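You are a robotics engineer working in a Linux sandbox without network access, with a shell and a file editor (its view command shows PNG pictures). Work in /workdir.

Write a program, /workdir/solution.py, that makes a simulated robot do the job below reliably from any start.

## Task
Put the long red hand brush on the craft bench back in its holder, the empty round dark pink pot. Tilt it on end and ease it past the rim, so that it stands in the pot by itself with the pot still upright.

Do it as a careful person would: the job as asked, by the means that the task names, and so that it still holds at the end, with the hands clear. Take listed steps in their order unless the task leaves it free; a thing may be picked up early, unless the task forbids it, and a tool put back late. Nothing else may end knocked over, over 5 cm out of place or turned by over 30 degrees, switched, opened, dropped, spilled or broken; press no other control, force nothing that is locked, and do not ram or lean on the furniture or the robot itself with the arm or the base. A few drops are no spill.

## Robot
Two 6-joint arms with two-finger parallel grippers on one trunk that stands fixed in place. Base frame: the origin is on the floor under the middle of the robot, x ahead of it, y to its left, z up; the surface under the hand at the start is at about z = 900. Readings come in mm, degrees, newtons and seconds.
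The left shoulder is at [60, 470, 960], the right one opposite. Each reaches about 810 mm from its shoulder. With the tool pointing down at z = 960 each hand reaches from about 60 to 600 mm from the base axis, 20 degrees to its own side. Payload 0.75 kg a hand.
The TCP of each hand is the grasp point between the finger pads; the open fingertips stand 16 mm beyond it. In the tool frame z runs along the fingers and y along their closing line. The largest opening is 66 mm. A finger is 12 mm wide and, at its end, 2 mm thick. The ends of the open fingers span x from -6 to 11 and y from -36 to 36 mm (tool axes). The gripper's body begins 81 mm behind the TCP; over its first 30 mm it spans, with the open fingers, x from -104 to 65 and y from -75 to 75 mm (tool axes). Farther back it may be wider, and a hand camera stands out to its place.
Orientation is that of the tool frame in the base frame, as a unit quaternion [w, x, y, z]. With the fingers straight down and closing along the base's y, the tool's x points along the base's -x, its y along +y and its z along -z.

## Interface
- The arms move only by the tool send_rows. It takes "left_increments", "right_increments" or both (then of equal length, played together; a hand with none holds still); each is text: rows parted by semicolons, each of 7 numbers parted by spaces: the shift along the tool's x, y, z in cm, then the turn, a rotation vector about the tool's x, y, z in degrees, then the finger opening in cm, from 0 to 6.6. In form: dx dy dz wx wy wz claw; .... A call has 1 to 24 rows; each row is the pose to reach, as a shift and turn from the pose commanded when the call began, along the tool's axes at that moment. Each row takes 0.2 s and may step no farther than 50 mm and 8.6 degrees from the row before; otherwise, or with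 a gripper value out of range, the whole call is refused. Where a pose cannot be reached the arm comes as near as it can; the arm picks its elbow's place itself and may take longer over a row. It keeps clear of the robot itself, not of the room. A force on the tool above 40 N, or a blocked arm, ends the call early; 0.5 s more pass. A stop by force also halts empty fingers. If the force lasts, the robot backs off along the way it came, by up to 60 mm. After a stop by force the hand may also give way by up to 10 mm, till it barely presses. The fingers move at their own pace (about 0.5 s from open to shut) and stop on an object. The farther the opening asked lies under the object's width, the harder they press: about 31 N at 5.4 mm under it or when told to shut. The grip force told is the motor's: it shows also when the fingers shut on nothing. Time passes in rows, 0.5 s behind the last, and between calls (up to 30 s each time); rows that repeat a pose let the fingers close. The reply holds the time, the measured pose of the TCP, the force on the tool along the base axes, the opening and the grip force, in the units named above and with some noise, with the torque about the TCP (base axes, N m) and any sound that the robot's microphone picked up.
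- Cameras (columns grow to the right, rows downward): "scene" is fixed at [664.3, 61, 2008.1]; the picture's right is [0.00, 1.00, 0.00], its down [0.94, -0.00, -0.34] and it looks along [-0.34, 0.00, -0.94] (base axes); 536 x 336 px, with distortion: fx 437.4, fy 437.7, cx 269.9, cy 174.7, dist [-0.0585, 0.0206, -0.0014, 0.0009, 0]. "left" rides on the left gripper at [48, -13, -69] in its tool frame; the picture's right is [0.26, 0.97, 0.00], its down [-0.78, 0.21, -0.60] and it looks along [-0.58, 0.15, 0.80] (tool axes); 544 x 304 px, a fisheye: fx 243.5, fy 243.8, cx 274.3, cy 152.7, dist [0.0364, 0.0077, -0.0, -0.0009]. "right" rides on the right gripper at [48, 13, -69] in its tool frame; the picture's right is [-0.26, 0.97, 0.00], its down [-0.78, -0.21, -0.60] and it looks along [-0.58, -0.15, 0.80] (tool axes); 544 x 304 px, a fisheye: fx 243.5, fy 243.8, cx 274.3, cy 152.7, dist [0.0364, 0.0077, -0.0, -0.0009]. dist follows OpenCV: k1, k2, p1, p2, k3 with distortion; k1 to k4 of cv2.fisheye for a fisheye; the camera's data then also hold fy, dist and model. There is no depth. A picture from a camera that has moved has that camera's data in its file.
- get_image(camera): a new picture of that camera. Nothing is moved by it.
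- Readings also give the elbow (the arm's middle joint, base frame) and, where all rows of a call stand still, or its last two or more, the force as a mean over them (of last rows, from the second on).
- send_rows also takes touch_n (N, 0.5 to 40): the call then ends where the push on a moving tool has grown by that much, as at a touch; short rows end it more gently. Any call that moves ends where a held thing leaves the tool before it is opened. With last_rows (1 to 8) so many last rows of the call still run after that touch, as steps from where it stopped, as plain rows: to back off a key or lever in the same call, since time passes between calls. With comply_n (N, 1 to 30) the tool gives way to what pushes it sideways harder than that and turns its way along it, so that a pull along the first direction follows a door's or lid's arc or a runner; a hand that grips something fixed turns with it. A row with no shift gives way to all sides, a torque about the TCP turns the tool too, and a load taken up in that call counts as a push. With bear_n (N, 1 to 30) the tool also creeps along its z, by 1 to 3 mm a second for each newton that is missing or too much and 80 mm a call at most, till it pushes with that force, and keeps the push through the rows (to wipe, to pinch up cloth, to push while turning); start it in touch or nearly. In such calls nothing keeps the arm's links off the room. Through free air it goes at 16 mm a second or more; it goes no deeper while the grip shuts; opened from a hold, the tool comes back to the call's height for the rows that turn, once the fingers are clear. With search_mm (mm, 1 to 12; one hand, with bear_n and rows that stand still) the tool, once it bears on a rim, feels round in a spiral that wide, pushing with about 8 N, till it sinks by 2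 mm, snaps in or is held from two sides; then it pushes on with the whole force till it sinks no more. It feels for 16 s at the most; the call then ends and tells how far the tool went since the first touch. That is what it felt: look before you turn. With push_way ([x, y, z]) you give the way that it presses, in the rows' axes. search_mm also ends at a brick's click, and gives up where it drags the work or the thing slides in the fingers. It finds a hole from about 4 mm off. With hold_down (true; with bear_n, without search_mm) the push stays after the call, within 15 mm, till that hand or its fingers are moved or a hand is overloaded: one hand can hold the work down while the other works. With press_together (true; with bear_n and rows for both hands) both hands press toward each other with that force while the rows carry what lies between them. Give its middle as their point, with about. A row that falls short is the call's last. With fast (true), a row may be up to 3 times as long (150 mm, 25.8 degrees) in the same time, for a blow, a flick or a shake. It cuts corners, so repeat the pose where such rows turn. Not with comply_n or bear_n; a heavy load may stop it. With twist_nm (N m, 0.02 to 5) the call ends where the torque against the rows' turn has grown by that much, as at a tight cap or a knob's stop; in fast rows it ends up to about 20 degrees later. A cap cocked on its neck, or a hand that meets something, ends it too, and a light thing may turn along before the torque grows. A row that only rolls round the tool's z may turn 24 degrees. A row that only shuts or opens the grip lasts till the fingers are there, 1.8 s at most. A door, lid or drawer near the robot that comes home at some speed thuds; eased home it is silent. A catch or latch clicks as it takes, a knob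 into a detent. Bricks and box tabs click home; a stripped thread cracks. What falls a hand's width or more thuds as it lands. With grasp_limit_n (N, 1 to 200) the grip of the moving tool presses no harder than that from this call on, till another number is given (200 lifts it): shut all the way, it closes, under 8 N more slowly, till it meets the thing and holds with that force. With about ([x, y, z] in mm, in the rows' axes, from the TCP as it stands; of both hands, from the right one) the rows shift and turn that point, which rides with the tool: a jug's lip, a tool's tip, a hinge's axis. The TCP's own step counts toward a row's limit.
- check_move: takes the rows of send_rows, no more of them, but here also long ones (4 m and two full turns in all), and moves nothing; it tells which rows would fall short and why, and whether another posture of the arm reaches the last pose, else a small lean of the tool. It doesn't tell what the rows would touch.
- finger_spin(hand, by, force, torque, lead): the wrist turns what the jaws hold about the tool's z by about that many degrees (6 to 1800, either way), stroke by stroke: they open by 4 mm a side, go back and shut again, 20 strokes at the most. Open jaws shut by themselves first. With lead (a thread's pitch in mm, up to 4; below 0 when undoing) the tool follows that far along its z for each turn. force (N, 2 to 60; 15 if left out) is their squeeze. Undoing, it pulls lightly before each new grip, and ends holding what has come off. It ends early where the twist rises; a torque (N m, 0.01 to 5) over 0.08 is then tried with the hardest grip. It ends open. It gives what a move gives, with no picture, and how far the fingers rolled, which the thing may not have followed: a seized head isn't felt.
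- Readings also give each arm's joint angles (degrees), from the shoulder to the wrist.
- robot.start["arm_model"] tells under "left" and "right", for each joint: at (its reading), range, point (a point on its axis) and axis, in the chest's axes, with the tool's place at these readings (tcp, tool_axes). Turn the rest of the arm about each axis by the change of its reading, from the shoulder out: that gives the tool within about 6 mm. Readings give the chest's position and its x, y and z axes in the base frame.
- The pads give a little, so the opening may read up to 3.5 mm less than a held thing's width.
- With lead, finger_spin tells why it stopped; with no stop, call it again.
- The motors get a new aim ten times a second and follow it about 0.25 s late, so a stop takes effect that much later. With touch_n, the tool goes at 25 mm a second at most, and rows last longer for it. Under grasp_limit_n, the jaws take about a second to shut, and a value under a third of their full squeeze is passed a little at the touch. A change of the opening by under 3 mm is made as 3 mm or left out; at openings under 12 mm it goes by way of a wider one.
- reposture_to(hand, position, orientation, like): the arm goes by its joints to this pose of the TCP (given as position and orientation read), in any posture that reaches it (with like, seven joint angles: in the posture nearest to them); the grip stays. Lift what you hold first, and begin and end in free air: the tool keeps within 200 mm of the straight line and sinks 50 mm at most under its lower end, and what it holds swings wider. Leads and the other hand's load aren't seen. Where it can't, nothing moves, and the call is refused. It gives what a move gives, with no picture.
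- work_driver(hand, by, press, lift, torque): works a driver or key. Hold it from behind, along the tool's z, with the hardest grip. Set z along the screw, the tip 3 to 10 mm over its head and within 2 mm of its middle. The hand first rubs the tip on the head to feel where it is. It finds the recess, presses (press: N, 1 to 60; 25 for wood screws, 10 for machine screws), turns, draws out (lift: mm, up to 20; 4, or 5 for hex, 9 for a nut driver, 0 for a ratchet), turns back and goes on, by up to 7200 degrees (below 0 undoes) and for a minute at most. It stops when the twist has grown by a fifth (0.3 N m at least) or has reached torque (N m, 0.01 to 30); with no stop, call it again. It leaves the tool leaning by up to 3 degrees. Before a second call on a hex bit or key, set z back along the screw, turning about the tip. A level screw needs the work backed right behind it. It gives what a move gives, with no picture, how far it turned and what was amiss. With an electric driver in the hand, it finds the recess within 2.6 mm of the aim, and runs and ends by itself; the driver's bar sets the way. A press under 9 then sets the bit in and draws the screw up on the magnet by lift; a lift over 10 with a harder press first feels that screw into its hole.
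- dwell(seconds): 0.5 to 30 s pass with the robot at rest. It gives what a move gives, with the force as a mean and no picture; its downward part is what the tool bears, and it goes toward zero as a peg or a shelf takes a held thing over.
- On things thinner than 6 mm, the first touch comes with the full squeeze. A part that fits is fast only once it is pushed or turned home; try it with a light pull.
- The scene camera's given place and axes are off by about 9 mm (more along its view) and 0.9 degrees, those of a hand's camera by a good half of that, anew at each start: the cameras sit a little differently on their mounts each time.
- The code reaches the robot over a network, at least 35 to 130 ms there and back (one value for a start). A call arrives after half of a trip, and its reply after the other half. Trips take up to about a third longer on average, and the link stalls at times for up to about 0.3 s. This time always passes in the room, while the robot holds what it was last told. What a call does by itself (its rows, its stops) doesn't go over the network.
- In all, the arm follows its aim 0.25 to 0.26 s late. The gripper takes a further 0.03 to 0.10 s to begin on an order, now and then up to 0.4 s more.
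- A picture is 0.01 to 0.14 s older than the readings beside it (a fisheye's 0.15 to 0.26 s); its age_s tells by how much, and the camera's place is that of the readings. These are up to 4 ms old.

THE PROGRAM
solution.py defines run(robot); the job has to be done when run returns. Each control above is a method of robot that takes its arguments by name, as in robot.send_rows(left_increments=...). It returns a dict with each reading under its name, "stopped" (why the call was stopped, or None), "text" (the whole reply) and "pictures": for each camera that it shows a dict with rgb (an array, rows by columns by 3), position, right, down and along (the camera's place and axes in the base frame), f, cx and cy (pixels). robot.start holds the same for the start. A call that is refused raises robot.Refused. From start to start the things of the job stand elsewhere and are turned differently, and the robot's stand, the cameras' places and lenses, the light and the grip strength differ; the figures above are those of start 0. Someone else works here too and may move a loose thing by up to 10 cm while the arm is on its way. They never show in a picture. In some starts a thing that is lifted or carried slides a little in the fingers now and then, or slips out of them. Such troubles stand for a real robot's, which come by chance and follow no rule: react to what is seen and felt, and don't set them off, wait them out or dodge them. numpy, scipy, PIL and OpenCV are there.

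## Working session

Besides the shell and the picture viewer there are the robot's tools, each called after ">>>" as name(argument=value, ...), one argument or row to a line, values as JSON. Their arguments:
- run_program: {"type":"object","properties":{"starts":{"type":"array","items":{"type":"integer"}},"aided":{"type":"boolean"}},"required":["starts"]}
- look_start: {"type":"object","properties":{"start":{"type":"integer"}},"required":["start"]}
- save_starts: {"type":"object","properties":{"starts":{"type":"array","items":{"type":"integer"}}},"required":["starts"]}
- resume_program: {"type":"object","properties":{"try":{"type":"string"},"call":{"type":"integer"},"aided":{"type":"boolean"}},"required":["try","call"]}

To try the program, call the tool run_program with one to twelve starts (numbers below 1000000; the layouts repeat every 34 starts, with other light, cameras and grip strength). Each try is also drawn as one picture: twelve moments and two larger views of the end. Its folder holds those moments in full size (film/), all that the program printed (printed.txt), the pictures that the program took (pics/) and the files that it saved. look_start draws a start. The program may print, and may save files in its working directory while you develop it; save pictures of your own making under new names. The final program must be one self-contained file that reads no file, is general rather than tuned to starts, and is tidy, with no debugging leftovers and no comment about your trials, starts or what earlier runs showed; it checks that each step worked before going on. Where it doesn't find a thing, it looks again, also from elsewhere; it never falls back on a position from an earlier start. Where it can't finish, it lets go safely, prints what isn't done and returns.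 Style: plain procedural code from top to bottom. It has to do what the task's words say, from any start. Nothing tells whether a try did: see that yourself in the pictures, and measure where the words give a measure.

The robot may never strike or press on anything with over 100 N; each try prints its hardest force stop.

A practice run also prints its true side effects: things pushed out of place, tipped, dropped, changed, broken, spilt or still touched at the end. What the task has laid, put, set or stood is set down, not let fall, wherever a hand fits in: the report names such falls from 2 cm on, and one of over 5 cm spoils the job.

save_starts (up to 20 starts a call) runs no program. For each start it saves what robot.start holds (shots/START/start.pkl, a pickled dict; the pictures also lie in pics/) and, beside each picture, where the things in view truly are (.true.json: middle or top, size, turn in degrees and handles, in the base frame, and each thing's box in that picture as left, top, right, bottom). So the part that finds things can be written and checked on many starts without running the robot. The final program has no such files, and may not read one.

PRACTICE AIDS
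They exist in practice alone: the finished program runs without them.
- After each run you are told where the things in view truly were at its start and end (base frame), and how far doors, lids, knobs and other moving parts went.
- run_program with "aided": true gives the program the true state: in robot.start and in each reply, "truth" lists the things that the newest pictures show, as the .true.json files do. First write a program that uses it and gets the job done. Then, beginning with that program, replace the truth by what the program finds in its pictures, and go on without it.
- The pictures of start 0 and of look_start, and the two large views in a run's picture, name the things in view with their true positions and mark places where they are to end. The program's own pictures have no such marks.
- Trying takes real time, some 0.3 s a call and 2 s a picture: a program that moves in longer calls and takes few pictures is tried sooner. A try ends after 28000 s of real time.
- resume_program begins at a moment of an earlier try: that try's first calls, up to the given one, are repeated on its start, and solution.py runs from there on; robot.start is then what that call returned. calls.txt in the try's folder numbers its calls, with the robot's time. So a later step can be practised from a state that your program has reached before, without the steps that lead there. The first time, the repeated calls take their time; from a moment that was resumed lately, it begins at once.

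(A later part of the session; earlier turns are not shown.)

```bash
cd /workdir; wc dev/main.py; sed -n 1,420p dev/main.py
```

```text
  759  4396 35198 dev/main.py
"""Stand the red hand brush, head down, in the dark pink pot.

The right hand takes the brush by the rear of its block, turns it on end and lowers it into the pot. The left
hand's camera watches from two sides and measures the brush against the pot itself, so that the errors of the
joint readings and of the camera mounts drop out.

Lengths are in mm. A pose is a pair (origin, axes). The brush's frame has x toward its head, z from the bristle
tips to its back, and its origin under its middle. The pot's frame has its origin in the middle of its bottom.
"""
import itertools

import cv2
import numpy as np
from scipy.ndimage import map_coordinates
from scipy.spatial import ConvexHull
from scipy.spatial.transform import Rotation

UP = np.array([0.0, 0.0, 1.0])
FLAT = np.array([1.0, 1.0, 0.0])
BENCH = 900.0
POT_HEIGHT, POT_FLOOR = 110.0, 4.0
SAFE_HEIGHT = BENCH + POT_HEIGHT + 60

# Cross-sections of the brush's red parts: x, half width, underside, top.
BLOCK = np.array([[-17, 17, 45.5, 61], [80, 17.3, 46, 61], [112, 17, 46, 61], [142, 13, 46, 61]])
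HANDLE = np.array([[-142, 1, 64, 70], [-135, 9.5, 61.3, 71.4], [-122, 10, 57.3, 73.6], [-60, 11, 52.8, 70.5],
                   [6, 11, 48.3, 66.5]])
BRISTLES = np.array([*itertools.product(range(0, 140, 20), (-15, 15), (10, 22))], float)
BRUSH_MIDDLE = np.array([0.0, 0.0, 53.0])
BRUSH_TIP = np.array([142.0, 0.0, 32.0])
BRUSH_HULL = np.array([*itertools.product((-20, 142), (-20, 20), (0, 61)), (-142, 0, 67)], float)
HAND_HULL = np.array([*itertools.product((-104, 65), (-75, 0, 75), (-81, -111)), (0, -36, 16), (0, 36, 16)], float)

SHOULDER = {"left": np.array([60.0, 470.0, 960.0]), "right": np.array([60.0, -470.0, 960.0])}
UPPER_ARM, FOREARM, HAND_LENGTH, ELBOW_OFFSET = 305.9, 300.0, 200.0, 11.3
EASY_REACH, FULL_REACH = 572.0, 583.0
WRIST_BEND = 22.0  # the level hand points this far right of the arm, which keeps the wrist from going straight
LEFT_CAMERA = np.array([48.0, -13.0, -69.0])
OPEN, SHUT = 66.0, 0.0

# Hues that may part the brush's red from the pot's pink; the colour cast decides which of them does.
HUE_SPLITS = {"pot": (-np.inf, -0.03, 0.05, 0.12), "brush": (np.inf, 0.16, 0.09, 0.02)}


# ---------------------------------------------------------------- geometry

def turn(vector):
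    return Rotation.from_rotvec(vector).as_matrix()


def turn_vector(axes):
    return Rotation.from_matrix(axes).as_rotvec()


def angle_of(axes):
    return np.degrees(np.linalg.norm(turn_vector(axes)))


def euler(order, angles):
    return Rotation.from_euler(order, angles, degrees=True).as_matrix()


def toward(heading):
    return euler("Z", heading)[:, 0]


def heading_of(vector):
    return np.degrees(np.arctan2(vector[1], vector[0]))


def place(pose, points):
    return pose[0] + np.asarray(points) @ pose[1].T


def compose(outer, inner):
    return place(outer, inner[0]), outer[1] @ inner[1]


def invert(pose):
    return -pose[0] @ pose[1], pose[1].T


def shifted(pose, shift):
    return pose[0] + shift, pose[1]


def require(condition, trouble):
    if not condition:
        raise RuntimeError(trouble)


# ---------------------------------------------------------------- shapes

def corner(a, b, radius):
    a, b = a + radius, b + radius
    return np.hypot(np.maximum(a, 0), np.maximum(b, 0)) + np.minimum(np.maximum(a, b), 0) - radius


def surface_distance(thing, points):
    """Signed distance from points in the thing's frame to its coloured surface."""
    x, y, z = points[..., 0], np.abs(points[..., 1]), points[..., 2]
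    if thing == "pot":
        return corner(np.hypot(x, y) - 43.3 - 0.053 * z, np.maximum(-2.5 - z, z - POT_HEIGHT), 0.5)
    parts = []
    for part, radius in ((BLOCK, 4.8), (HANDLE, 6.4)):
        half, low, high = (np.interp(x, part[:, 0], part[:, k]) for k in (1, 2, 3))
        across = corner(y - half, np.maximum(low - z, z - high), radius)
        parts.append(corner(across, np.maximum(part[0, 0] - x, x - part[-1, 0]), 1.5))
    return np.minimum(*parts)


def core_points(thing):
    """Points spread through the inside of the thing's coloured part."""
    if thing == "pot":
        return np.array([33 * toward(heading) + z * UP for heading in range(0, 360, 45) for z in (12, 50, 90)])
    x = np.linspace(-132, 134, 30)
    return np.c_[x, 0 * x, np.interp(x, [-135, 0, 20], [66, 57, 54])]


# ---------------------------------------------------------------- pictures

def make_view(picture):
    """The camera's pose and lens, with the measures that tell red, pink, bristles and the robot from the rest."""
    k = picture["dist"]
    if picture["model"] == "fisheye":
        angle = np.linspace(0, 1.5, 1500)
        radius = angle * np.polyval([k[3], k[2], k[1], k[0], 1], angle ** 2)
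    else:
        angle = np.linspace(0, 1.05, 1500)
        radius = np.tan(angle) * np.polyval([k[4], k[1], k[0], 1], np.tan(angle) ** 2)
    red, green, blue = cv2.split(cv2.GaussianBlur(picture["rgb"].astype(np.float32), (0, 0), 0.7))
    redness = red - green - 0.65 * (green - blue)
    hue = cv2.GaussianBlur(blue - green, (0, 0), 1.0) / (np.abs(cv2.GaussianBlur(red - green, (0, 0), 1.0)) + 1)
    shade = cv2.GaussianBlur(red, (0, 0), 2.0)
    rough = cv2.GaussianBlur(np.abs(red - shade), (0, 0), 2.0) > 0.025 * (shade + 20)
    black = (red < 95) & (red - blue < 0.25 * red + 3)
    axes = turn(turn_vector(np.column_stack([picture["right"], picture["down"], picture["along"]])))
    return {"pose": (np.array(picture["position"], float), axes),
            "focal": np.array([picture["f"], picture["fy"]]), "middle": np.array([picture["cx"], picture["cy"]]),
            "angle": angle, "radius": np.maximum.accumulate(radius),
            "redness": redness, "share": redness / (red + 20), "hue": hue,
            "rough": rough.astype(np.float32), "black": black.astype(np.float32)}


def seen_from(frame, view):
    """The view with its camera's pose given in another frame."""
    return {**view, "pose": compose(invert(frame), view["pose"])}


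def rays(view, pixels):
    flat = (pixels - view["middle"]) / view["focal"]
    radius = np.linalg.norm(flat, axis=1) + 1e-9
    angle = np.interp(radius, view["radius"], view["angle"])
    return np.c_[flat * (np.sin(angle) / radius)[:, None], np.cos(angle)] @ view["pose"][1].T


def project(view, points):
    local = place(invert(view["pose"]), points)
    radius = np.hypot(local[:, 0], local[:, 1]) + 1e-9
    scale = np.interp(np.arctan2(radius, local[:, 2]), view["angle"], view["radius"]) / radius
    return local[:, :2] * scale[:, None] * view["focal"] + view["middle"]


def at_height(view, pixels, height):
    eye, directions = view["pose"][0], rays(view, pixels)
    return eye + directions * ((BENCH + height - eye[2]) / np.minimum(directions[:, 2], -0.01))[:, None]


def sample(image, pixels, outside=0.0, order=1):
    return map_coordinates(image, [pixels[..., 1], pixels[..., 0]], order=order, cval=outside)


def outline(thing, view, split):
    """The view with the edge points of all patches in the thing's colour.

    An edge point is hidden where the patch ends at the robot, at the picture's border or in a dent of the pot's
    round outline. It is free where the patch ends neither there nor at another red thing.
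    """
    mask = (view["share"] > 0.25) & (view["hue"] > split if thing == "pot" else view["hue"] < split)
    mask = cv2.morphologyEx(mask.astype(np.uint8), cv2.MORPH_OPEN, np.ones((3, 3), np.uint8))
    patches, edges = np.zeros(mask.shape, np.int32), [np.zeros((0, 6))]
    for number, contour in enumerate(cv2.findContours(mask, cv2.RETR_EXTERNAL, cv2.CHAIN_APPROX_NONE)[0], 1):
        if len(contour) > 25 and cv2.contourArea(contour) > 1.6 * len(contour):
            cv2.drawContours(patches, [contour], 0, number, -1)
            along = np.roll(contour[:, 0], -3, 0) - np.roll(contour[:, 0], 3, 0)
            sides = ConvexHull(contour[:, 0]).equations
            dent = -(contour[:, 0] @ sides[:, :2].T + sides[:, 2]).max(1)
            edges.append(np.c_[contour[:, 0], -along[:, 1], along[:, 0], np.full(len(contour), number), dent][::2])
    edges = np.vstack(edges)
    pixels, normal = edges[:, :2], edges[:, 2:4] / (np.linalg.norm(edges[:, 2:4], axis=1)[:, None] + 1e-9)
    across = pixels[:, None] + np.arange(-3.5, 4.01, 0.5)[:, None] * normal[:, None]
    profile, beyond = sample(view["redness"], across), across[:, -1]
    inner, outer = profile[:, :5].max(1), profile[:, -2:].mean(1)
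    covered = np.clip((profile[:, 3:] - outer[:, None]) / np.maximum(inner - outer, 1)[:, None], 0, 1)
    hidden = (sample(view["black"], beyond, 1.0) > 0.5) | (thing == "pot") & (edges[:, 5] > 2.5)
    free = ~hidden & (inner - outer > 15) & (sample(view["share"], beyond) < 0.2)
    return {**view, "patches": patches, "patch": edges[:, 4], "hidden": hidden, "free": free,
            "edge": pixels + normal * (0.5 * covered.sum(1) - 2.25)[:, None]}


def only(sight, chosen):
    """The sight with only the chosen edge points."""
    return {**sight, **{key: sight[key][chosen] for key in ("edge", "hidden", "free", "patch")}}


def behind_bristles(thing, eye, directions):
    """Which rays, given in the thing's frame, pass through bristles before they reach the block."""
    if thing == "pot" or eye[2] > BLOCK[0, 2]:
        return np.zeros(len(directions), bool)
    underside = eye + directions * ((BLOCK[0, 2] - eye[2]) / np.maximum(directions[:, 2], 1e-6))[:, None]
    return (np.abs(underside[:, 1]) < 24) & (underside[:, 0] > BLOCK[0, 0])


def edge_misses(thing, sight, pose):
    """How far each edge point lies outside the silhouette (px), the slope of that by the pose, and bristle cover."""
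    eye, directions = place(invert(pose), sight["pose"][0]), rays(sight, sight["edge"]) @ pose[1]
    depth = directions @ (55 * UP - eye)
    for offsets in (np.linspace(-150, 150, 39), np.linspace(-7, 7, 15)):
        depths = np.maximum(depth[:, None] + offsets, 25)
        nearest = surface_distance(thing, eye + depths[..., None] * directions[:, None]).argmin(1)
        depth = depths[np.arange(len(depths)), nearest]
    points, scale = eye + depth[:, None] * directions, sight["focal"][0] / depth
    slope = surface_distance(thing, points[:, None] + np.eye(3) / 2)
    slope -= surface_distance(thing, points[:, None] - np.eye(3) / 2)
    slope -= directions * (slope * directions).sum(1)[:, None]
    miss = surface_distance(thing, points) * scale
    jacobian = -np.c_[slope @ pose[1].T, np.cross(points, slope) @ pose[1].T] * scale[:, None]
    return miss, jacobian, behind_bristles(thing, eye, directions)


def doubt_of(pose, shift, degrees, about):
    """Covariance of a pose that may be shifted, and turned about a point, by so much."""
    turns = np.vstack([np.cross(np.eye(3), pose[0] - about).T, np.eye(3)]) * np.radians(degrees)
    return turns @ turns.T + np.diag(np.r_[np.square(shift) * np.ones(3), 0, 0, 0])


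def share_showing(thing, sight, pose):
    """How much of the thing shows where the pose puts it, from 0 to 1. Bristles on a bare spot count against it."""
    eye, core = place(invert(pose), sight["pose"][0]), core_points(thing)
    pixels = project(sight, place(pose, core))
    coloured = sample(sight["patches"], pixels, order=0) > 0
    shows = np.where(behind_bristles(thing, eye, core - eye), 0.9 * sample(sight["rough"], pixels), coloured).mean()
    if thing == "brush":
        pixels = project(sight, place(pose, BRISTLES))
        bare = np.all([sample(sight[key], pixels, 1.0) < 0.2 for key in ("rough", "black", "share")], axis=0)
        shows *= 1 - 0.7 * bare.mean()
    return shows


def patches_under(thing, sight, pose):
    return sample(sight["patches"], project(sight, place(pose, core_points(thing))), order=0)


def agreement(thing, sight, pose):
    """How well the pose explains the sight, from 0 to 1: what shows of the thing, times the edges that fit."""
    miss, _, covered = edge_misses(thing, sight, pose)
    excused = (sight["hidden"] | covered) & (miss < 1.5)
    weight = np.isin(sight["patch"], patches_under(thing, sight, pose)) * np.where(excused, 0.2 * ~covered, 1)
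    fitting = np.sum(weight * (sight["free"] | excused) / (1 + (miss / 1.5) ** 2)) / (weight.sum() + 5)
    return share_showing(thing, sight, pose) * fitting


def fit(thing, sights, guess, doubt):
    """Fit the thing's silhouette to the sights, from coarse to fine. Gives a score and the pose."""
    pose, change, trust = guess, np.zeros(6), np.linalg.inv(doubt)
    for width in np.r_[np.geomspace(25, 1, 14), np.ones(4)]:
        stiffness, pull = trust.copy(), trust @ change
        for sight in sights:
            miss, jacobian, covered = edge_misses(thing, sight, pose)
            telling = sight["free"] & ~covered | (miss > 0)
            weight = np.where(telling, 0.3, 0.06 * ~covered) / (1 + (miss / width) ** 2) ** 2 / width ** 1.5
            stiffness += jacobian.T @ (jacobian * weight[:, None])
            pull += jacobian.T @ (weight * miss)
        change -= np.linalg.solve(stiffness, pull)
        pose = guess[0] + change[:3], turn(change[3:]) @ guess[1]
    return np.mean([agreement(thing, sight, pose) for sight in sights]) - 0.002 * change @ trust @ change, pose


def best_of(fits):
    return max([(0.0, None), *fits], key=lambda found: found[0])


def track_brush(views, guesses, shift, degrees):
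    """The best fit of the brush to the views near one of the guesses, which may be off by so much."""
    fits = []
    for split in HUE_SPLITS["brush"]:
        sights = [outline("brush", view, split) for view in views]
        for guess in guesses:
            fits.append(fit("brush", sights, guess, doubt_of(guess, shift, degrees, place(guess, BRUSH_MIDDLE))))
    return best_of(fits)


def resting_guesses(thing, sight, edge):
    """Poses in which the thing could rest on the bench to make this patch."""
    middle = at_height(sight, edge.mean(0)[None], 55)[0]
    length = np.hypot(*np.ptp(edge, axis=0)) / sight["focal"][0] * np.linalg.norm(middle - sight["pose"][0])
    if not (150 < middle[0] < 950 and abs(middle[1]) < 750 and 75 < length < 500):
        return []
    if thing == "pot":
        return [(middle - 55 * UP, np.eye(3))]
    guesses = []
    for roll, height in ((0, 58), (90, 18), (-90, 18), (180, 11)):
        points = at_height(sight, edge, height)
        middle = points.mean(0)
        line = np.linalg.svd(points - middle, full_matrices=False)[2][0]
        for way in (line, -line):
            axes, extent = euler("ZX", [heading_of(way), roll]), (points - middle) @ way
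            offsets = [extent.min() + 142, extent.max() - 142]
            for offset in offsets if np.ptp(offsets) > 40 else [np.mean(offsets)]:
                guesses.append((middle + offset * way - 58 * axes[:, 2], axes))
    return guesses


def locate(thing, view, around=None):
    """The best fit of the thing to one view, at rest on the bench: anywhere, or not far from a given place."""
    fits = []
    for split in HUE_SPLITS[thing]:
        sight = outline(thing, view, split)
        for number in np.unique(sight["patch"]):
            for guess in resting_guesses(thing, sight, sight["edge"][sight["patch"] == number]):
                if around is not None and np.linalg.norm(guess[0] - around) > 220:
                    continue
                own = only(sight, np.isin(sight["patch"], [number, *patches_under(thing, sight, guess)]))
                doubt = doubt_of(guess, 6, 2.5, view["pose"][0]) + doubt_of(guess, (25, 25, 0), (2, 2, 5), guess[0])
                fits.append(fit(thing, [own], guess, doubt))
    return best_of(fits)


# ---------------------------------------------------------------- arms

def wrist_of(hand, pose):
    return pose[0] - HAND_LENGTH * pose[1][:, 2] - SHOULDER[hand]


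def stretch(hand, pose):
    return np.linalg.norm(wrist_of(hand, pose))


def forearm_axes(wrist):
    span = np.linalg.norm(wrist)
    bend = np.arccos(np.clip((FOREARM ** 2 + span ** 2 - UPPER_ARM ** 2) / (2 * FOREARM * span), -1, 1))
    return euler("ZY", [heading_of(wrist), np.degrees(np.arccos(wrist[2] / span) + bend)])


def wrist_angles(hand, pose):
    return Rotation.from_matrix(forearm_axes(wrist_of(hand, pose)).T @ pose[1]).as_euler("ZYZ", degrees=True)


def within_reach(hand, pose, limit=FULL_REACH):
    """The pose, drawn level toward the shoulder as far as the arm's length demands."""
    wrist = wrist_of(hand, pose)
    excess = np.hypot(*wrist[:2]) - np.sqrt(max(limit ** 2 - wrist[2] ** 2, 0))
    return shifted(pose, -max(excess, 0) * toward(heading_of(wrist)))


def tool_pose(state, hand="right"):
    position, quaternion = (state["reply"][hand + key] for key in ("_position", "_orientation"))
    return np.array(position), Rotation.from_quat(np.roll(quaternion, -1)).as_matrix()


def lowest(state, hand, pose):
    """Height of the lowest point of the hand and of what it holds."""
    hull = HAND_HULL
    if hand == "right" and state["held"] is not None:
        hull = np.vstack([hull, place(state["held"], BRUSH_HULL)])
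    return place(pose, hull)[:, 2].min()


def follow(state, hand, waypoints, step=32.0):
    """Move the hand through the poses. A stop or a lost brush is raised as trouble."""
    poses = [state["aim"][hand]]
    for goal in waypoints:
        start = poses[-1]
        shift, swing = goal[0] - start[0], turn_vector(goal[1] @ start[1].T)
        count = 1 + int(max(np.linalg.norm(shift) / step, np.degrees(np.linalg.norm(swing)) / (step / 4)))
        poses += [(start[0] + shift * k / count, turn(swing * k / count) @ start[1]) for k in range(1, count + 1)]
    opening = state["opening"] if hand == "right" else OPEN
    for first in range(1, len(poses), 24):
        part = poses[first:first + 24]
        steps = [compose(invert(state["aim"][hand]), pose) for pose in part]
        rows = [[*shift / 10, *np.degrees(turn_vector(axes)), opening / 10] for shift, axes in steps]
        text = "; ".join(" ".join(f"{value:.3f}" for value in row) for row in rows)
        reply = state["reply"] = state["robot"].send_rows(**{hand + "_increments": text})
        state["aim"][hand] = tool_pose(state, hand) if reply["stopped"] else part[-1]
        if state["held"] is not None:
            state["brush"] = compose(tool_pose(state), state["held"])
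            if reply["right_finger_gap"] < 10:
                state["held"] = None
                raise RuntimeError("the brush slipped out of the fingers")
        require(not reply["stopped"], f"the {hand} arm was stopped: {reply['stopped']}")


def travel(state, hand, goal):
    """Go to a far pose the way the wrist joints allow, never lower than both ends or the safe height."""
    ends = state["aim"][hand], within_reach(hand, goal)
    first, last = (np.r_[wrist_of(hand, end), wrist_angles(hand, end)] for end in ends)
    floor = min(SAFE_HEIGHT, *(lowest(state, hand, end) for end in ends))
    count = 2 + int(np.linalg.norm((last - first) / [25, 25, 25, 7, 7, 7]))
    waypoints = []
    for between in np.linspace(first, last, count)[1:]:
        axes = forearm_axes(between[:3]) @ euler("ZYZ", between[3:])
        pose = SHOULDER[hand] + between[:3] + HAND_LENGTH * axes[:, 2], axes
        waypoints.append(within_reach(hand, shifted(pose, max(floor - lowest(state, hand, pose), 0) * UP)))
    follow(state, hand, waypoints)


def nudge(state, goal):
    """Add to the right hand's aim what lies between its reading and the goal."""
    at, aim = tool_pose(state), state["aim"]["right"]
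    aim = aim[0] + goal[0] - at[0], goal[1] @ at[1].T @ aim[1]
    follow(state, "right", [within_reach("right", aim, FULL_REACH + 10)], step=8.0)


def steer(state, goal):
    """Ease the right hand to a near pose, making up for what the soft joints leave undone."""
    for _ in range(4):
        shift, swing = compose(invert(tool_pose(state)), goal)
        if np.linalg.norm(shift) < 1.5 and angle_of(swing) < 0.8:
            break
        nudge(state, goal)
```

```bash
cd /workdir; sed -n 420,760p dev/main.py
```

```text
        nudge(state, goal)
    require(np.linalg.norm(goal[0] - tool_pose(state)[0]) < 12, "the right hand did not get to its place")


def sink(state, path):
    """Step down along the poses. Tells whether the load came to bear on the way; the push is then taken off again."""
    aims, heights = [], []
    for count in range(40):
        aims.append(state["aim"]["right"])
        heights.append(tool_pose(state)[0][2])
        ahead = [pose for pose in path if pose[0][2] < heights[-1] - 5]
        if not ahead:
            break
        slack_taken_up = count > 7 or count > 2 and heights[0] - heights[-1] > 10
        if slack_taken_up and heights[-3] - heights[-1] < 2:
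            follow(state, "right", [aims[np.argmax(np.less(heights, heights[-1] + 2))]], step=8.0)
            return True
        nudge(state, ahead[0])
    return False


def set_fingers(state, opening):
    state["opening"] = opening
    follow(state, "right", [state["aim"]["right"]] * 3)


def rise(state):
    """Lift the right hand, with what it holds, above everything on the bench."""
    aim = state["aim"]["right"]
    missing = SAFE_HEIGHT - lowest(state, "right", aim)
    if missing > 0:
        follow(state, "right", [within_reach("right", shifted(aim, missing * k / 4 * UP)) for k in (1, 2, 3, 4)], 14.0)


def let_go(state):
    """Open the fingers in two stages, lift them clear of what lies under them, and draw them back."""
    state["held"] = None
    for opening in (min(state["reply"]["right_finger_gap"] + 10, OPEN), OPEN):
        set_fingers(state, opening)
    aim = state["aim"]["right"]
    back = -aim[1][:, 2] * FLAT
    shifts = (30 * UP, 60 * UP + 5 * back, 75 * UP + 50 * back, 90 * UP + 140 * back)
    follow(state, "right", [within_reach("right", shifted(aim, shift)) for shift in shifts], step=10.0)


def lookout(hand, swing, heading):
    return SHOULDER[hand] + 250 * toward(swing) + 230 * UP, euler("ZY", [heading, 180])


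# ---------------------------------------------------------------- finding things

def look(state, camera):
    return make_view(state["robot"].get_image(camera=camera)["pictures"][camera])


def search(state, thing):
    """Find the thing on the bench, moving the right arm aside and using the hand cameras if need be."""
    found = []
    for pose in (None, lookout("right", -25, 40), lookout("right", 55, 40), lookout("right", 15, -10)):
        if pose is not None:
            travel(state, "right", pose)
        for camera in ("scene", "right"):
            found.append(locate(thing, look(state, camera)))
            if found[-1][0] > (0.6 if thing == "pot" else 0.75):
                return found[-1][1]
    score, pose = best_of(found)
    require(score > 0.5, f"the {thing} was not found on the bench")
    return pose


def look_closely(state, brush):
    """The brush as the right hand's camera sees it: near its last place, unless another place fits clearly better."""
    view = look(state, "right")
    score, elsewhere = locate("brush", view, brush[0])
    score, brush = best_of([(score - 0.1, elsewhere), track_brush([view], [brush], 6, 3)])
    require(score > 0.22, "the brush is not under the hand")
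    return brush


def watch_pose(pot, side):
    """Pose of the left hand whose camera takes in the pot, and the brush above it, from this side."""
    axes = euler("ZY", [side + 174, 136])
    return pot + 365 * toward(side) + 240 * UP - axes @ LEFT_CAMERA, axes


def sight_pot(view, around):
    """Find the pot from a camera that may truly look higher or lower than read. Gives score, pose and that view."""
    eye, axes = view["pose"]
    views = [{**view, "pose": (eye, turn(nod * np.cross(UP, axes[:, 2])) @ axes)} for nod in (0, -0.1, 0.1)]
    return max([(*locate("pot", view, around), view) for view in views], key=lambda found: found[0])


def watch(state):
    """Look at the pot from two sides and keep track of its place. Each view is set right by the pot in it."""
    hand_heading = heading_of(state["pot"] - SHOULDER["right"]) - WRIST_BEND
    poses = [watch_pose(state["pot"], hand_heading + side) for side in (80, 132)]
    views, places = [], []
    for pose in sorted(poses, key=lambda pose: np.linalg.norm(pose[0] - state["aim"]["left"][0])):
        travel(state, "left", pose)
        score, seen, view = sight_pot(look(state, "left"), state["pot"])
        require(score > 0.45, "the pot is not seen standing in its place")
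        places.append(seen[0] * FLAT + BENCH * UP)
        views.append(seen_from((seen[0], turn(np.cross(UP, seen[1][:, 2]))), view))
    if np.linalg.norm(np.mean(places, 0) - state["pot"]) > 15:
        state["pot"] = np.mean(places, 0)
    return [{**view, "pose": shifted(view["pose"], state["pot"])} for view in views]


# ---------------------------------------------------------------- picking up

def grip_pose(brush, grip, height=0):
    point, axes = grip
    return place(brush, point) + height * UP, euler("Z", heading_of(brush[1][:, 0])) @ axes


def can_grip(pose, pot, reach):
    hull = place(pose, HAND_HULL)
    beside_pot = np.linalg.norm((hull - pot) * FLAT, axis=1) < 110
    return (stretch("right", pose) < reach and np.all(np.abs(wrist_angles("right", pose)) < [165, 120, 172])
            and np.all(hull[beside_pot, 2] > BENCH + POT_HEIGHT + 10))


def choose_grip(brush, pot):
    """A grip within reach, and whether it suits the pot. Any other grip serves to fetch the brush nearer."""
    on_side = abs(brush[1][2, 2]) < 0.7
    point = np.array([-34, 0, 59]) - brush[1][2] if on_side else np.array([3, 0, 51.5 + 1.5 * brush[1][2, 2]])
    for swing, pitch in sorted(itertools.product((0, 4, -4, 9, -9), (0, 3, -3, 7)), key=np.linalg.norm):
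        grip = point, euler("ZY", [swing, 180 + pitch])
        if can_grip(grip_pose(brush, grip), pot, EASY_REACH):
            return grip, True
    offsets = (0, -40, -80) if on_side else (0, 30, -40, 60, -80, 90, 120, -115)
    choices = itertools.product(offsets, range(-25, 21, 5), (0, 8, -8), (0, 180))
    for offset, pitch, roll, swing in sorted(choices, key=lambda choice: np.abs(choice) @ [0.4, 1, 2, 0.01]):
        grip = point + [offset, 0, 7 * (offset < 0 and not on_side)], euler("ZYX", [swing, 180 + pitch, roll])
        faces_brush = offset * toward(swing)[0] <= 0
        if faces_brush and can_grip(grip_pose(brush, grip), pot, EASY_REACH):
            return grip, False
    raise RuntimeError("the brush lies out of reach")


def pick_up(state, brush):
    """Close in on the brush under the hand camera and grip it. Tells whether the grip suits the pot."""
    grip, suits = choose_grip(brush, state["pot"])
    for _ in range(2):
        travel(state, "right", grip_pose(brush, grip, 125))
        brush, planned = look_closely(state, brush), grip
        grip, suits = choose_grip(brush, state["pot"])
        if angle_of(planned[1].T @ grip[1]) < 10:
            break
    travel(state, "right", grip_pose(brush, grip, 50))
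    for height in (40, 20):
        before, brush = brush, look_closely(state, brush)
        require(np.linalg.norm(place(brush, grip[0]) - place(before, grip[0])) < 25, "the brush was moved")
        steer(state, within_reach("right", grip_pose(brush, grip, height)))
    steer(state, grip_pose(brush, grip))
    set_fingers(state, SHUT)
    require(12 < state["reply"]["right_finger_gap"] < 45, "the fingers did not close on the brush")
    state["held"] = state["seen"] = compose(invert(tool_pose(state)), brush)
    state["rest"] = brush
    return suits


def check_hold(state):
    """See by the hand's own camera how far the brush has slid or swung between the finger pads."""
    view = seen_from(tool_pose(state), look(state, "right"))
    guesses = [compose((np.zeros(3), euler("Y", swing)), state["held"]) for swing in (0, -15, 15, -30)]
    score, held = track_brush([view], guesses, (10, 4, 5), (2, 8, 2))
    if score > 0.2:
        state["held"] = state["seen"] = held


def set_down(state):
    """Lay the held brush on the bench as it lay before, but beside the pot and well within reach."""
    rest, spot = state["rest"], np.array([state["pot"][0] + 20, SHOULDER["right"][1] + 170, state["rest"][0][2]])
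    swing = heading_of(spot - SHOULDER["right"]) - heading_of(rest[0] - SHOULDER["right"])
    check_hold(state)
    goal = within_reach("right", compose((spot, euler("Z", swing) @ rest[1]), invert(state["held"])), EASY_REACH - 20)
    travel(state, "right", shifted(goal, max(lowest(state, "right", state["aim"]["right"]) - BENCH, 40) * UP))
    steer(state, shifted(goal, 25 * UP))
    sink(state, [shifted(goal, height * UP) for height in range(40, -25, -2)])
    let_go(state)


def take_brush(state):
    """Get the brush into the grip that suits the pot, fetching it nearer first if that grip is out of reach."""
    for _ in range(3):
        suits = pick_up(state, search(state, "brush"))
        steer(state, within_reach("right", shifted(tool_pose(state), 25 * UP)))
        if suits:
            return
        set_down(state)
        rise(state)
    raise RuntimeError("the brush cannot be gripped so that it fits the pot")


# ---------------------------------------------------------------- standing it in the pot

def on_end(held, foot, height):
    """Hand pose that holds the brush head down, its tip this high over the foot, and the brush's lean.

    The brush leans toward the shoulder no more than the arm's reach demands.
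    """
    arm = heading_of(foot - SHOULDER["right"])
    upright = Rotation.align_vectors([-UP, toward(arm - WRIST_BEND)], [held[1][:, 0], UP], [1000, 1])[0].as_matrix()
    half_depth = max(POT_HEIGHT - height, 0) / 2
    for lean in np.arange(0, 30, 0.5):
        axes = turn(np.radians(lean) * np.cross(toward(arm), UP)) @ upright
        pose = foot + (height + half_depth) * UP - axes @ place(held, BRUSH_TIP - [half_depth, 0, 0]), axes
        if stretch("right", pose) < EASY_REACH + 4:
            break
    return pose, lean


def short_of(pot):
    return pot - 130 * toward(heading_of(pot - SHOULDER["right"]))


def turn_on_end(state):
    """Turn the brush head down short of the pot, then bring it over the pot."""
    rise(state)
    travel(state, "right", on_end(state["held"], short_of(state["pot"]), SAFE_HEIGHT - BENCH)[0])
    check_hold(state)
    require(on_end(state["held"], state["pot"], 0)[1] < 12, "the brush cannot be held upright at the pot")
    rise(state)
    travel(state, "right", on_end(state["held"], state["pot"], SAFE_HEIGHT - BENCH)[0])


def measure(state, shift=6, degrees=2.5):
    """Measure the held brush against the pot, as a pose from the hand's pose as read. Gives its tip's place."""
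    views = watch(state)
    expected = compose(tool_pose(state), state["seen"])
    score, brush = track_brush(views, [expected], shift, degrees)
    if score < (0.45 if place(expected, BRUSH_TIP)[2] > BENCH + POT_HEIGHT else 0.28):
        guesses = [shifted(expected, offset) for offset in itertools.product((-20, 20), repeat=3)]
        score, brush = best_of([(score, brush), track_brush(views, guesses, 20, 10)])
    require(score > 0.2, "the brush is not seen at the pot")
    state["seen"] = compose(invert(tool_pose(state)), brush)
    return place(brush, BRUSH_TIP)


def way_in(state, end):
    return [on_end(state["seen"], state["pot"], height)[0] for height in np.arange(POT_HEIGHT + 40, end, -2)]


def ease_past_rim(state):
    """Centre the tip just over the pot, and go down past the rim only once it is seen to be centred."""
    measure(state, 20, 7)
    for _ in range(7):
        steer(state, on_end(state["seen"], state["pot"], POT_HEIGHT + 25)[0])
        tip = measure(state)
        wanted = compose(on_end(state["seen"], state["pot"], POT_HEIGHT + 25)[0], state["seen"])
        straight = angle_of(wanted[1].T @ compose(tool_pose(state), state["seen"])[1]) < 6
        if straight and np.hypot(*(tip - state["pot"])[:2]) < 4.5 and not sink(state, way_in(state, POT_HEIGHT - 38)):
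            return
    raise RuntimeError("the brush could not be eased past the rim")


def seat(state):
    """Lower the brush till it is felt to bear, and see that it is the pot's floor that it bears on."""
    measure(state)
    for _ in range(3):
        bears = sink(state, way_in(state, -30))
        tip = measure(state) - state["pot"]
        if bears and np.hypot(*tip[:2]) < 25 and tip[2] < 40:
            return
    raise RuntimeError("the brush did not get down to the pot's floor")


def back_out(state):
    """Take the held brush up and away from the pot, the way it came."""
    tip = place(compose(tool_pose(state), state["seen"]), BRUSH_TIP)
    for height in (*np.arange(tip[2] + 20, SAFE_HEIGHT, 20), SAFE_HEIGHT):
        steer(state, on_end(state["seen"], tip * FLAT + BENCH * UP, height - BENCH)[0])
    travel(state, "right", on_end(state["seen"], short_of(state["pot"]), SAFE_HEIGHT + 25 - BENCH)[0])


# ---------------------------------------------------------------- the job

def put_in_pot(state):
    travel(state, "left", lookout("left", 0, 0))
    state["pot"] = search(state, "pot")[0] * FLAT + BENCH * UP
    take_brush(state)
    turn_on_end(state)
    ease_past_rim(state)
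    seat(state)
    let_go(state)


def brush_at_pot(state):
    """Whether the brush was over or in the pot when the hand last had it."""
    return state["brush"] is not None and np.linalg.norm((place(state["brush"], BRUSH_TIP) - state["pot"]) * FLAT) < 100


def free_hand(state):
    """Get the right hand empty, open and clear of the things on the bench."""
    if state["held"] is not None:
        travel(state, "left", lookout("left", 0, 0))
        if brush_at_pot(state):
            back_out(state)
        rise(state)
        set_down(state)
    elif state["opening"] < OPEN:
        let_go(state)
    rise(state)


def check_standing(state):
    """See that the brush stands by itself on the floor of the upright pot."""
    views = watch(state)
    from_tip = shifted(state["brush"], -place(state["brush"], BRUSH_TIP))
    leans = [np.eye(3), *(turn(0.2 * toward(heading)) for heading in range(0, 360, 90))]
    guesses = [compose((state["pot"] + POT_FLOOR * UP, lean), from_tip) for lean in leans]
    score, brush = track_brush(views, guesses, 12, 10)
    travel(state, "left", lookout("left", 0, 0))
    require(score > 0.2 and np.linalg.norm(place(brush, BRUSH_TIP) - state["pot"]) < 50,
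            "the brush is not seen standing in the pot")


def succeeds(step, state):
    try:
        step(state)
    except (RuntimeError, state["robot"].Refused) as trouble:
        print("Trouble:", trouble)
        return False
    return True


def run(robot):
    state = {"robot": robot, "reply": robot.start, "opening": OPEN,
             "pot": None, "brush": None, "held": None, "seen": None, "rest": None}
    state["aim"] = {hand: tool_pose(state, hand) for hand in SHOULDER}
    for _ in range(8):
        state["brush"] = None
        succeeds(put_in_pot, state)
        if not any(succeeds(free_hand, state) for _ in range(3)):
            break
        if brush_at_pot(state) and any(succeeds(check_standing, state) for _ in range(2)):
            print("Done: the brush stands in the pot.")
            return
    print("Not done: the brush does not stand in the pot.")
```

```bash
cd /workdir; cat dev/dbg.py; echo -----; cat dev/hook.py; echo ----; cat dev/ed.py; ls runs | tail -30; cat dev/show.py dev/tr.py
```

```text
# ---- debug wrapper (dev only)
import pickle as _pk, builtins as _b, time as _t, traceback as _tb
_run=run;_LOG=[];_T={'t':0}
def _tr(*a): _b.print('%6.1f'%_T['t'],*a,file=open('trace.txt','a'))
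def print(*a): _b.print(*a);_tr('PRINT',*a)
def _f(x):
    if isinstance(x,tuple) and len(x)==2 and getattr(x[1],'shape',None)==(3,3): return '%s%s'%(np.round(x[0]).astype(int).tolist(),np.round(Rotation.from_matrix(x[1]).as_euler('ZYX',degrees=True)).astype(int).tolist())
    if isinstance(x,tuple): return ' '.join(map(_f,x))
    if isinstance(x,np.ndarray): return str(x.round(1).tolist())
    if isinstance(x,float): return '%.2f'%x
    if isinstance(x,(dict,list)): return ''
    return str(x)
def _wrap(n):
    g=globals()[n]
    def w(*a,**k):
        if n not in('locate','track_brush','choose_grip'): _tr('>',n);_LOG.append(('enter',n))
        r=g(*a,**k)
        if r is not None:_tr('<',n,a[0] if isinstance(a[0],str) else '',_f(r))
        if n=='locate':_LOG.append((n,a[0],[(a[1]['id'],a[1]['pose'])],r))
        if n=='track_brush':_LOG.append((n,'brush',[(v['id'],v['pose']) for v in a[0]],r,a[1:]))
        if n=='measure':_LOG.append((n,(a[0]["pot"],a[0]["seen"])))
        return r
    globals()[n]=w
for _n in 'locate track_brush choose_grip search pick_up check_hold set_down turn_on_end measure let_go check_standing sink free_hand back_out'.split():
    if _n in globals(): _wrap(_n)
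_mv=make_view
def make_view(p): return {**_mv(p),'id':p.get('id')}
class _R:
    def __init__(s,r): s.r=r;s.start=r.start;s.Refused=r.Refused;s.n=0;s.calls=0
    def get_image(s,camera):
        r=s.r.get_image(camera=camera);r['pictures'][camera]['id']=s.n;_LOG.append(('pic',camera,s.n,r));_tr('pic',s.n,camera);s.n+=1;s.calls+=1;return r
    def __getattr__(s,name):
        def call(**k):
            if 'HOOK' in globals(): k=HOOK(s,k)
            r=getattr(s.r,name)(**k);s.last=r;s.calls+=1;_T['t']=r['time'];_LOG.append(('move',k,r));h='left' if 'left_increments' in k else 'right'
            _tr('  m%d'%s.calls,h[0],r[h+'_position'],np.delete(r[h+'_joint angles'],2).round().astype(int).tolist(),'F%.0f'%np.linalg.norm(r[h+'_wrist_force']),r[h+'_finger_gap'],r['stopped'] or '')
            if r['stopped'] or 'short' in r['text'] or 'sound' in r['text']: _tr('TEXT',r['text'][:400].replace('\n',' | '))
            return r
        return call
def run(robot):
    try: _run(_R(robot))
    except Exception: _tr(_tb.format_exc());raise
    finally: _pk.dump(_LOG,open('log.pkl','wb'))
-----

import random as _rd
_H={'done':False,'n':0,'stage':_rd.choice(STAGES)}
def HOOK(s,k):
    ent=[e[1] for e in _LOG if e[0]=='enter']
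    if _H['done'] or 'right_increments' not in k or 'turn_on_end' not in ent: return k
    _H['n']+=1;st=_H['stage']
    go={'lift':_H['n']==1,'turn':_H['n']==2,'end':ent[-1]=='check_hold','hover':ent[-1]=='measure','in':ent.count('sink')>=2 and ent.count('measure')>=3}[st]
    if not go: return k
    rows=[r.split() for r in k['right_increments'].split(';')];j=_rd.randrange(min(len(rows),16))
    txt=lambda R:'; '.join(' '.join(r) for r in R)
    R=rows[:j+1]+[rows[j][:6]+['5.0']]*3+[rows[j]]*3
    r=s.r.send_rows(right_increments=txt(R));s.calls+=1;_H['done']=True;print('DROP',st,j,len(rows),r['right_position'])
    _H['fake']=True;v=np.array(rows[j],float);_H['row']=(v[:3]*10,turn(np.radians(v[3:6])));_H['aim']=_H['state']['aim']['right']
    return {'right_increments':'0 0 0 0 0 0 0'}
_fo=follow
def follow(state,hand,*a,**k):
    _H['state']=state
    try: return _fo(state,hand,*a,**k)
    finally:
        if _H.pop('fake',0): state['aim']['right']=compose(_H['aim'],_H['row'])
----
s=open('/workdir/dev/main.py').read()
def rep(a,b):
    global s
    assert s.count(a)==1,(s.count(a),a)
    s=s.replace(a,b)
def func(name,text):
    global s
    a=s.index('def '+name+'(');b=s.find('\n\n\n',a)
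    s=s[:a]+text.strip('\n')+(s[b:] if b>0 else '\n')
def save():
    open('/workdir/dev/main.py','w').write(s);open('/workdir/solution.py','w').write(s+open('/workdir/dev/dbg.py').read());compile(s,'x','exec')
013_start54
013_start55
013_start56
013_start57
013_start58
013_start59
013_start60
013_start61
013_start62
013_start63
014_start0
014_start1
014_start12
014_start17
014_start18
014_start21
014_start5
014_start6
014_start7
014_start9
015_start1
015_start10
015_start13
015_start15
015_start2
015_start20
015_start24
015_start28
015_start4
015_start7
import sys,pickle;sys.path[:0]=['/workdir/dev']
from ov import *
from mont import mont
import main as S
ims=[];labs=[]
for arg in sys.argv[1:]:
    d,ids=arg.split(':');L=pickle.load(open(f'/workdir/runs/{d}/log.pkl','rb'));P={e[2]:e[3]['pictures'][e[1]] for e in L if e[0]=='pic'}
    for i in ids.split(','):
        th='pot' if i[-1]=='p' else 'brush';i=int(i.rstrip('p'));best=(0,None,None)
        for e in L:
            if e[0] in('locate','track_brush') and e[1]==th:
                for j,vp in e[2]:
                    if j==i and e[3][0]>best[0]: best=(*e[3],vp)
        v=S.make_view(P[i]);v['pose']=best[2] or v['pose']
        ims.append(overlay(S,P[i]['rgb'],v,th,best[1]));labs.append('%s:%d %.2f'%(d,i,best[0]))
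mont(ims,'/workdir/dev/m1.png',min(3,len(ims)),labels=labs)
import sys,pickle
d,a,b=sys.argv[1],float(sys.argv[2]),float(sys.argv[3]);n=0;st=''
for e in pickle.load(open(f'/workdir/runs/{d}/log.pkl','rb')):
    if e[0]=='enter': st=e[1]
    if e[0] in('move','pic'): n+=1
    if e[0]=='move' and a<=e[2]['time']<=b:
        r=e[2];T={t['name']:t for t in r.get('truth',[])};h='l' if 'left_increments' in e[1] else 'r'
        print(n,r['time'],st,h,r['right_position'],r['right_finger_gap'],r['right_wrist_force'],*[(T[k]['centre'],T[k]['tilt']) for k in('hand brush','pen pot') if k in T])
```

```bash
cd /workdir; cp dev/main.py dev/main_v3.py; cp dev/main.py solution.py; awk 'length>120' solution.py | wc -l
```

```text
0
```

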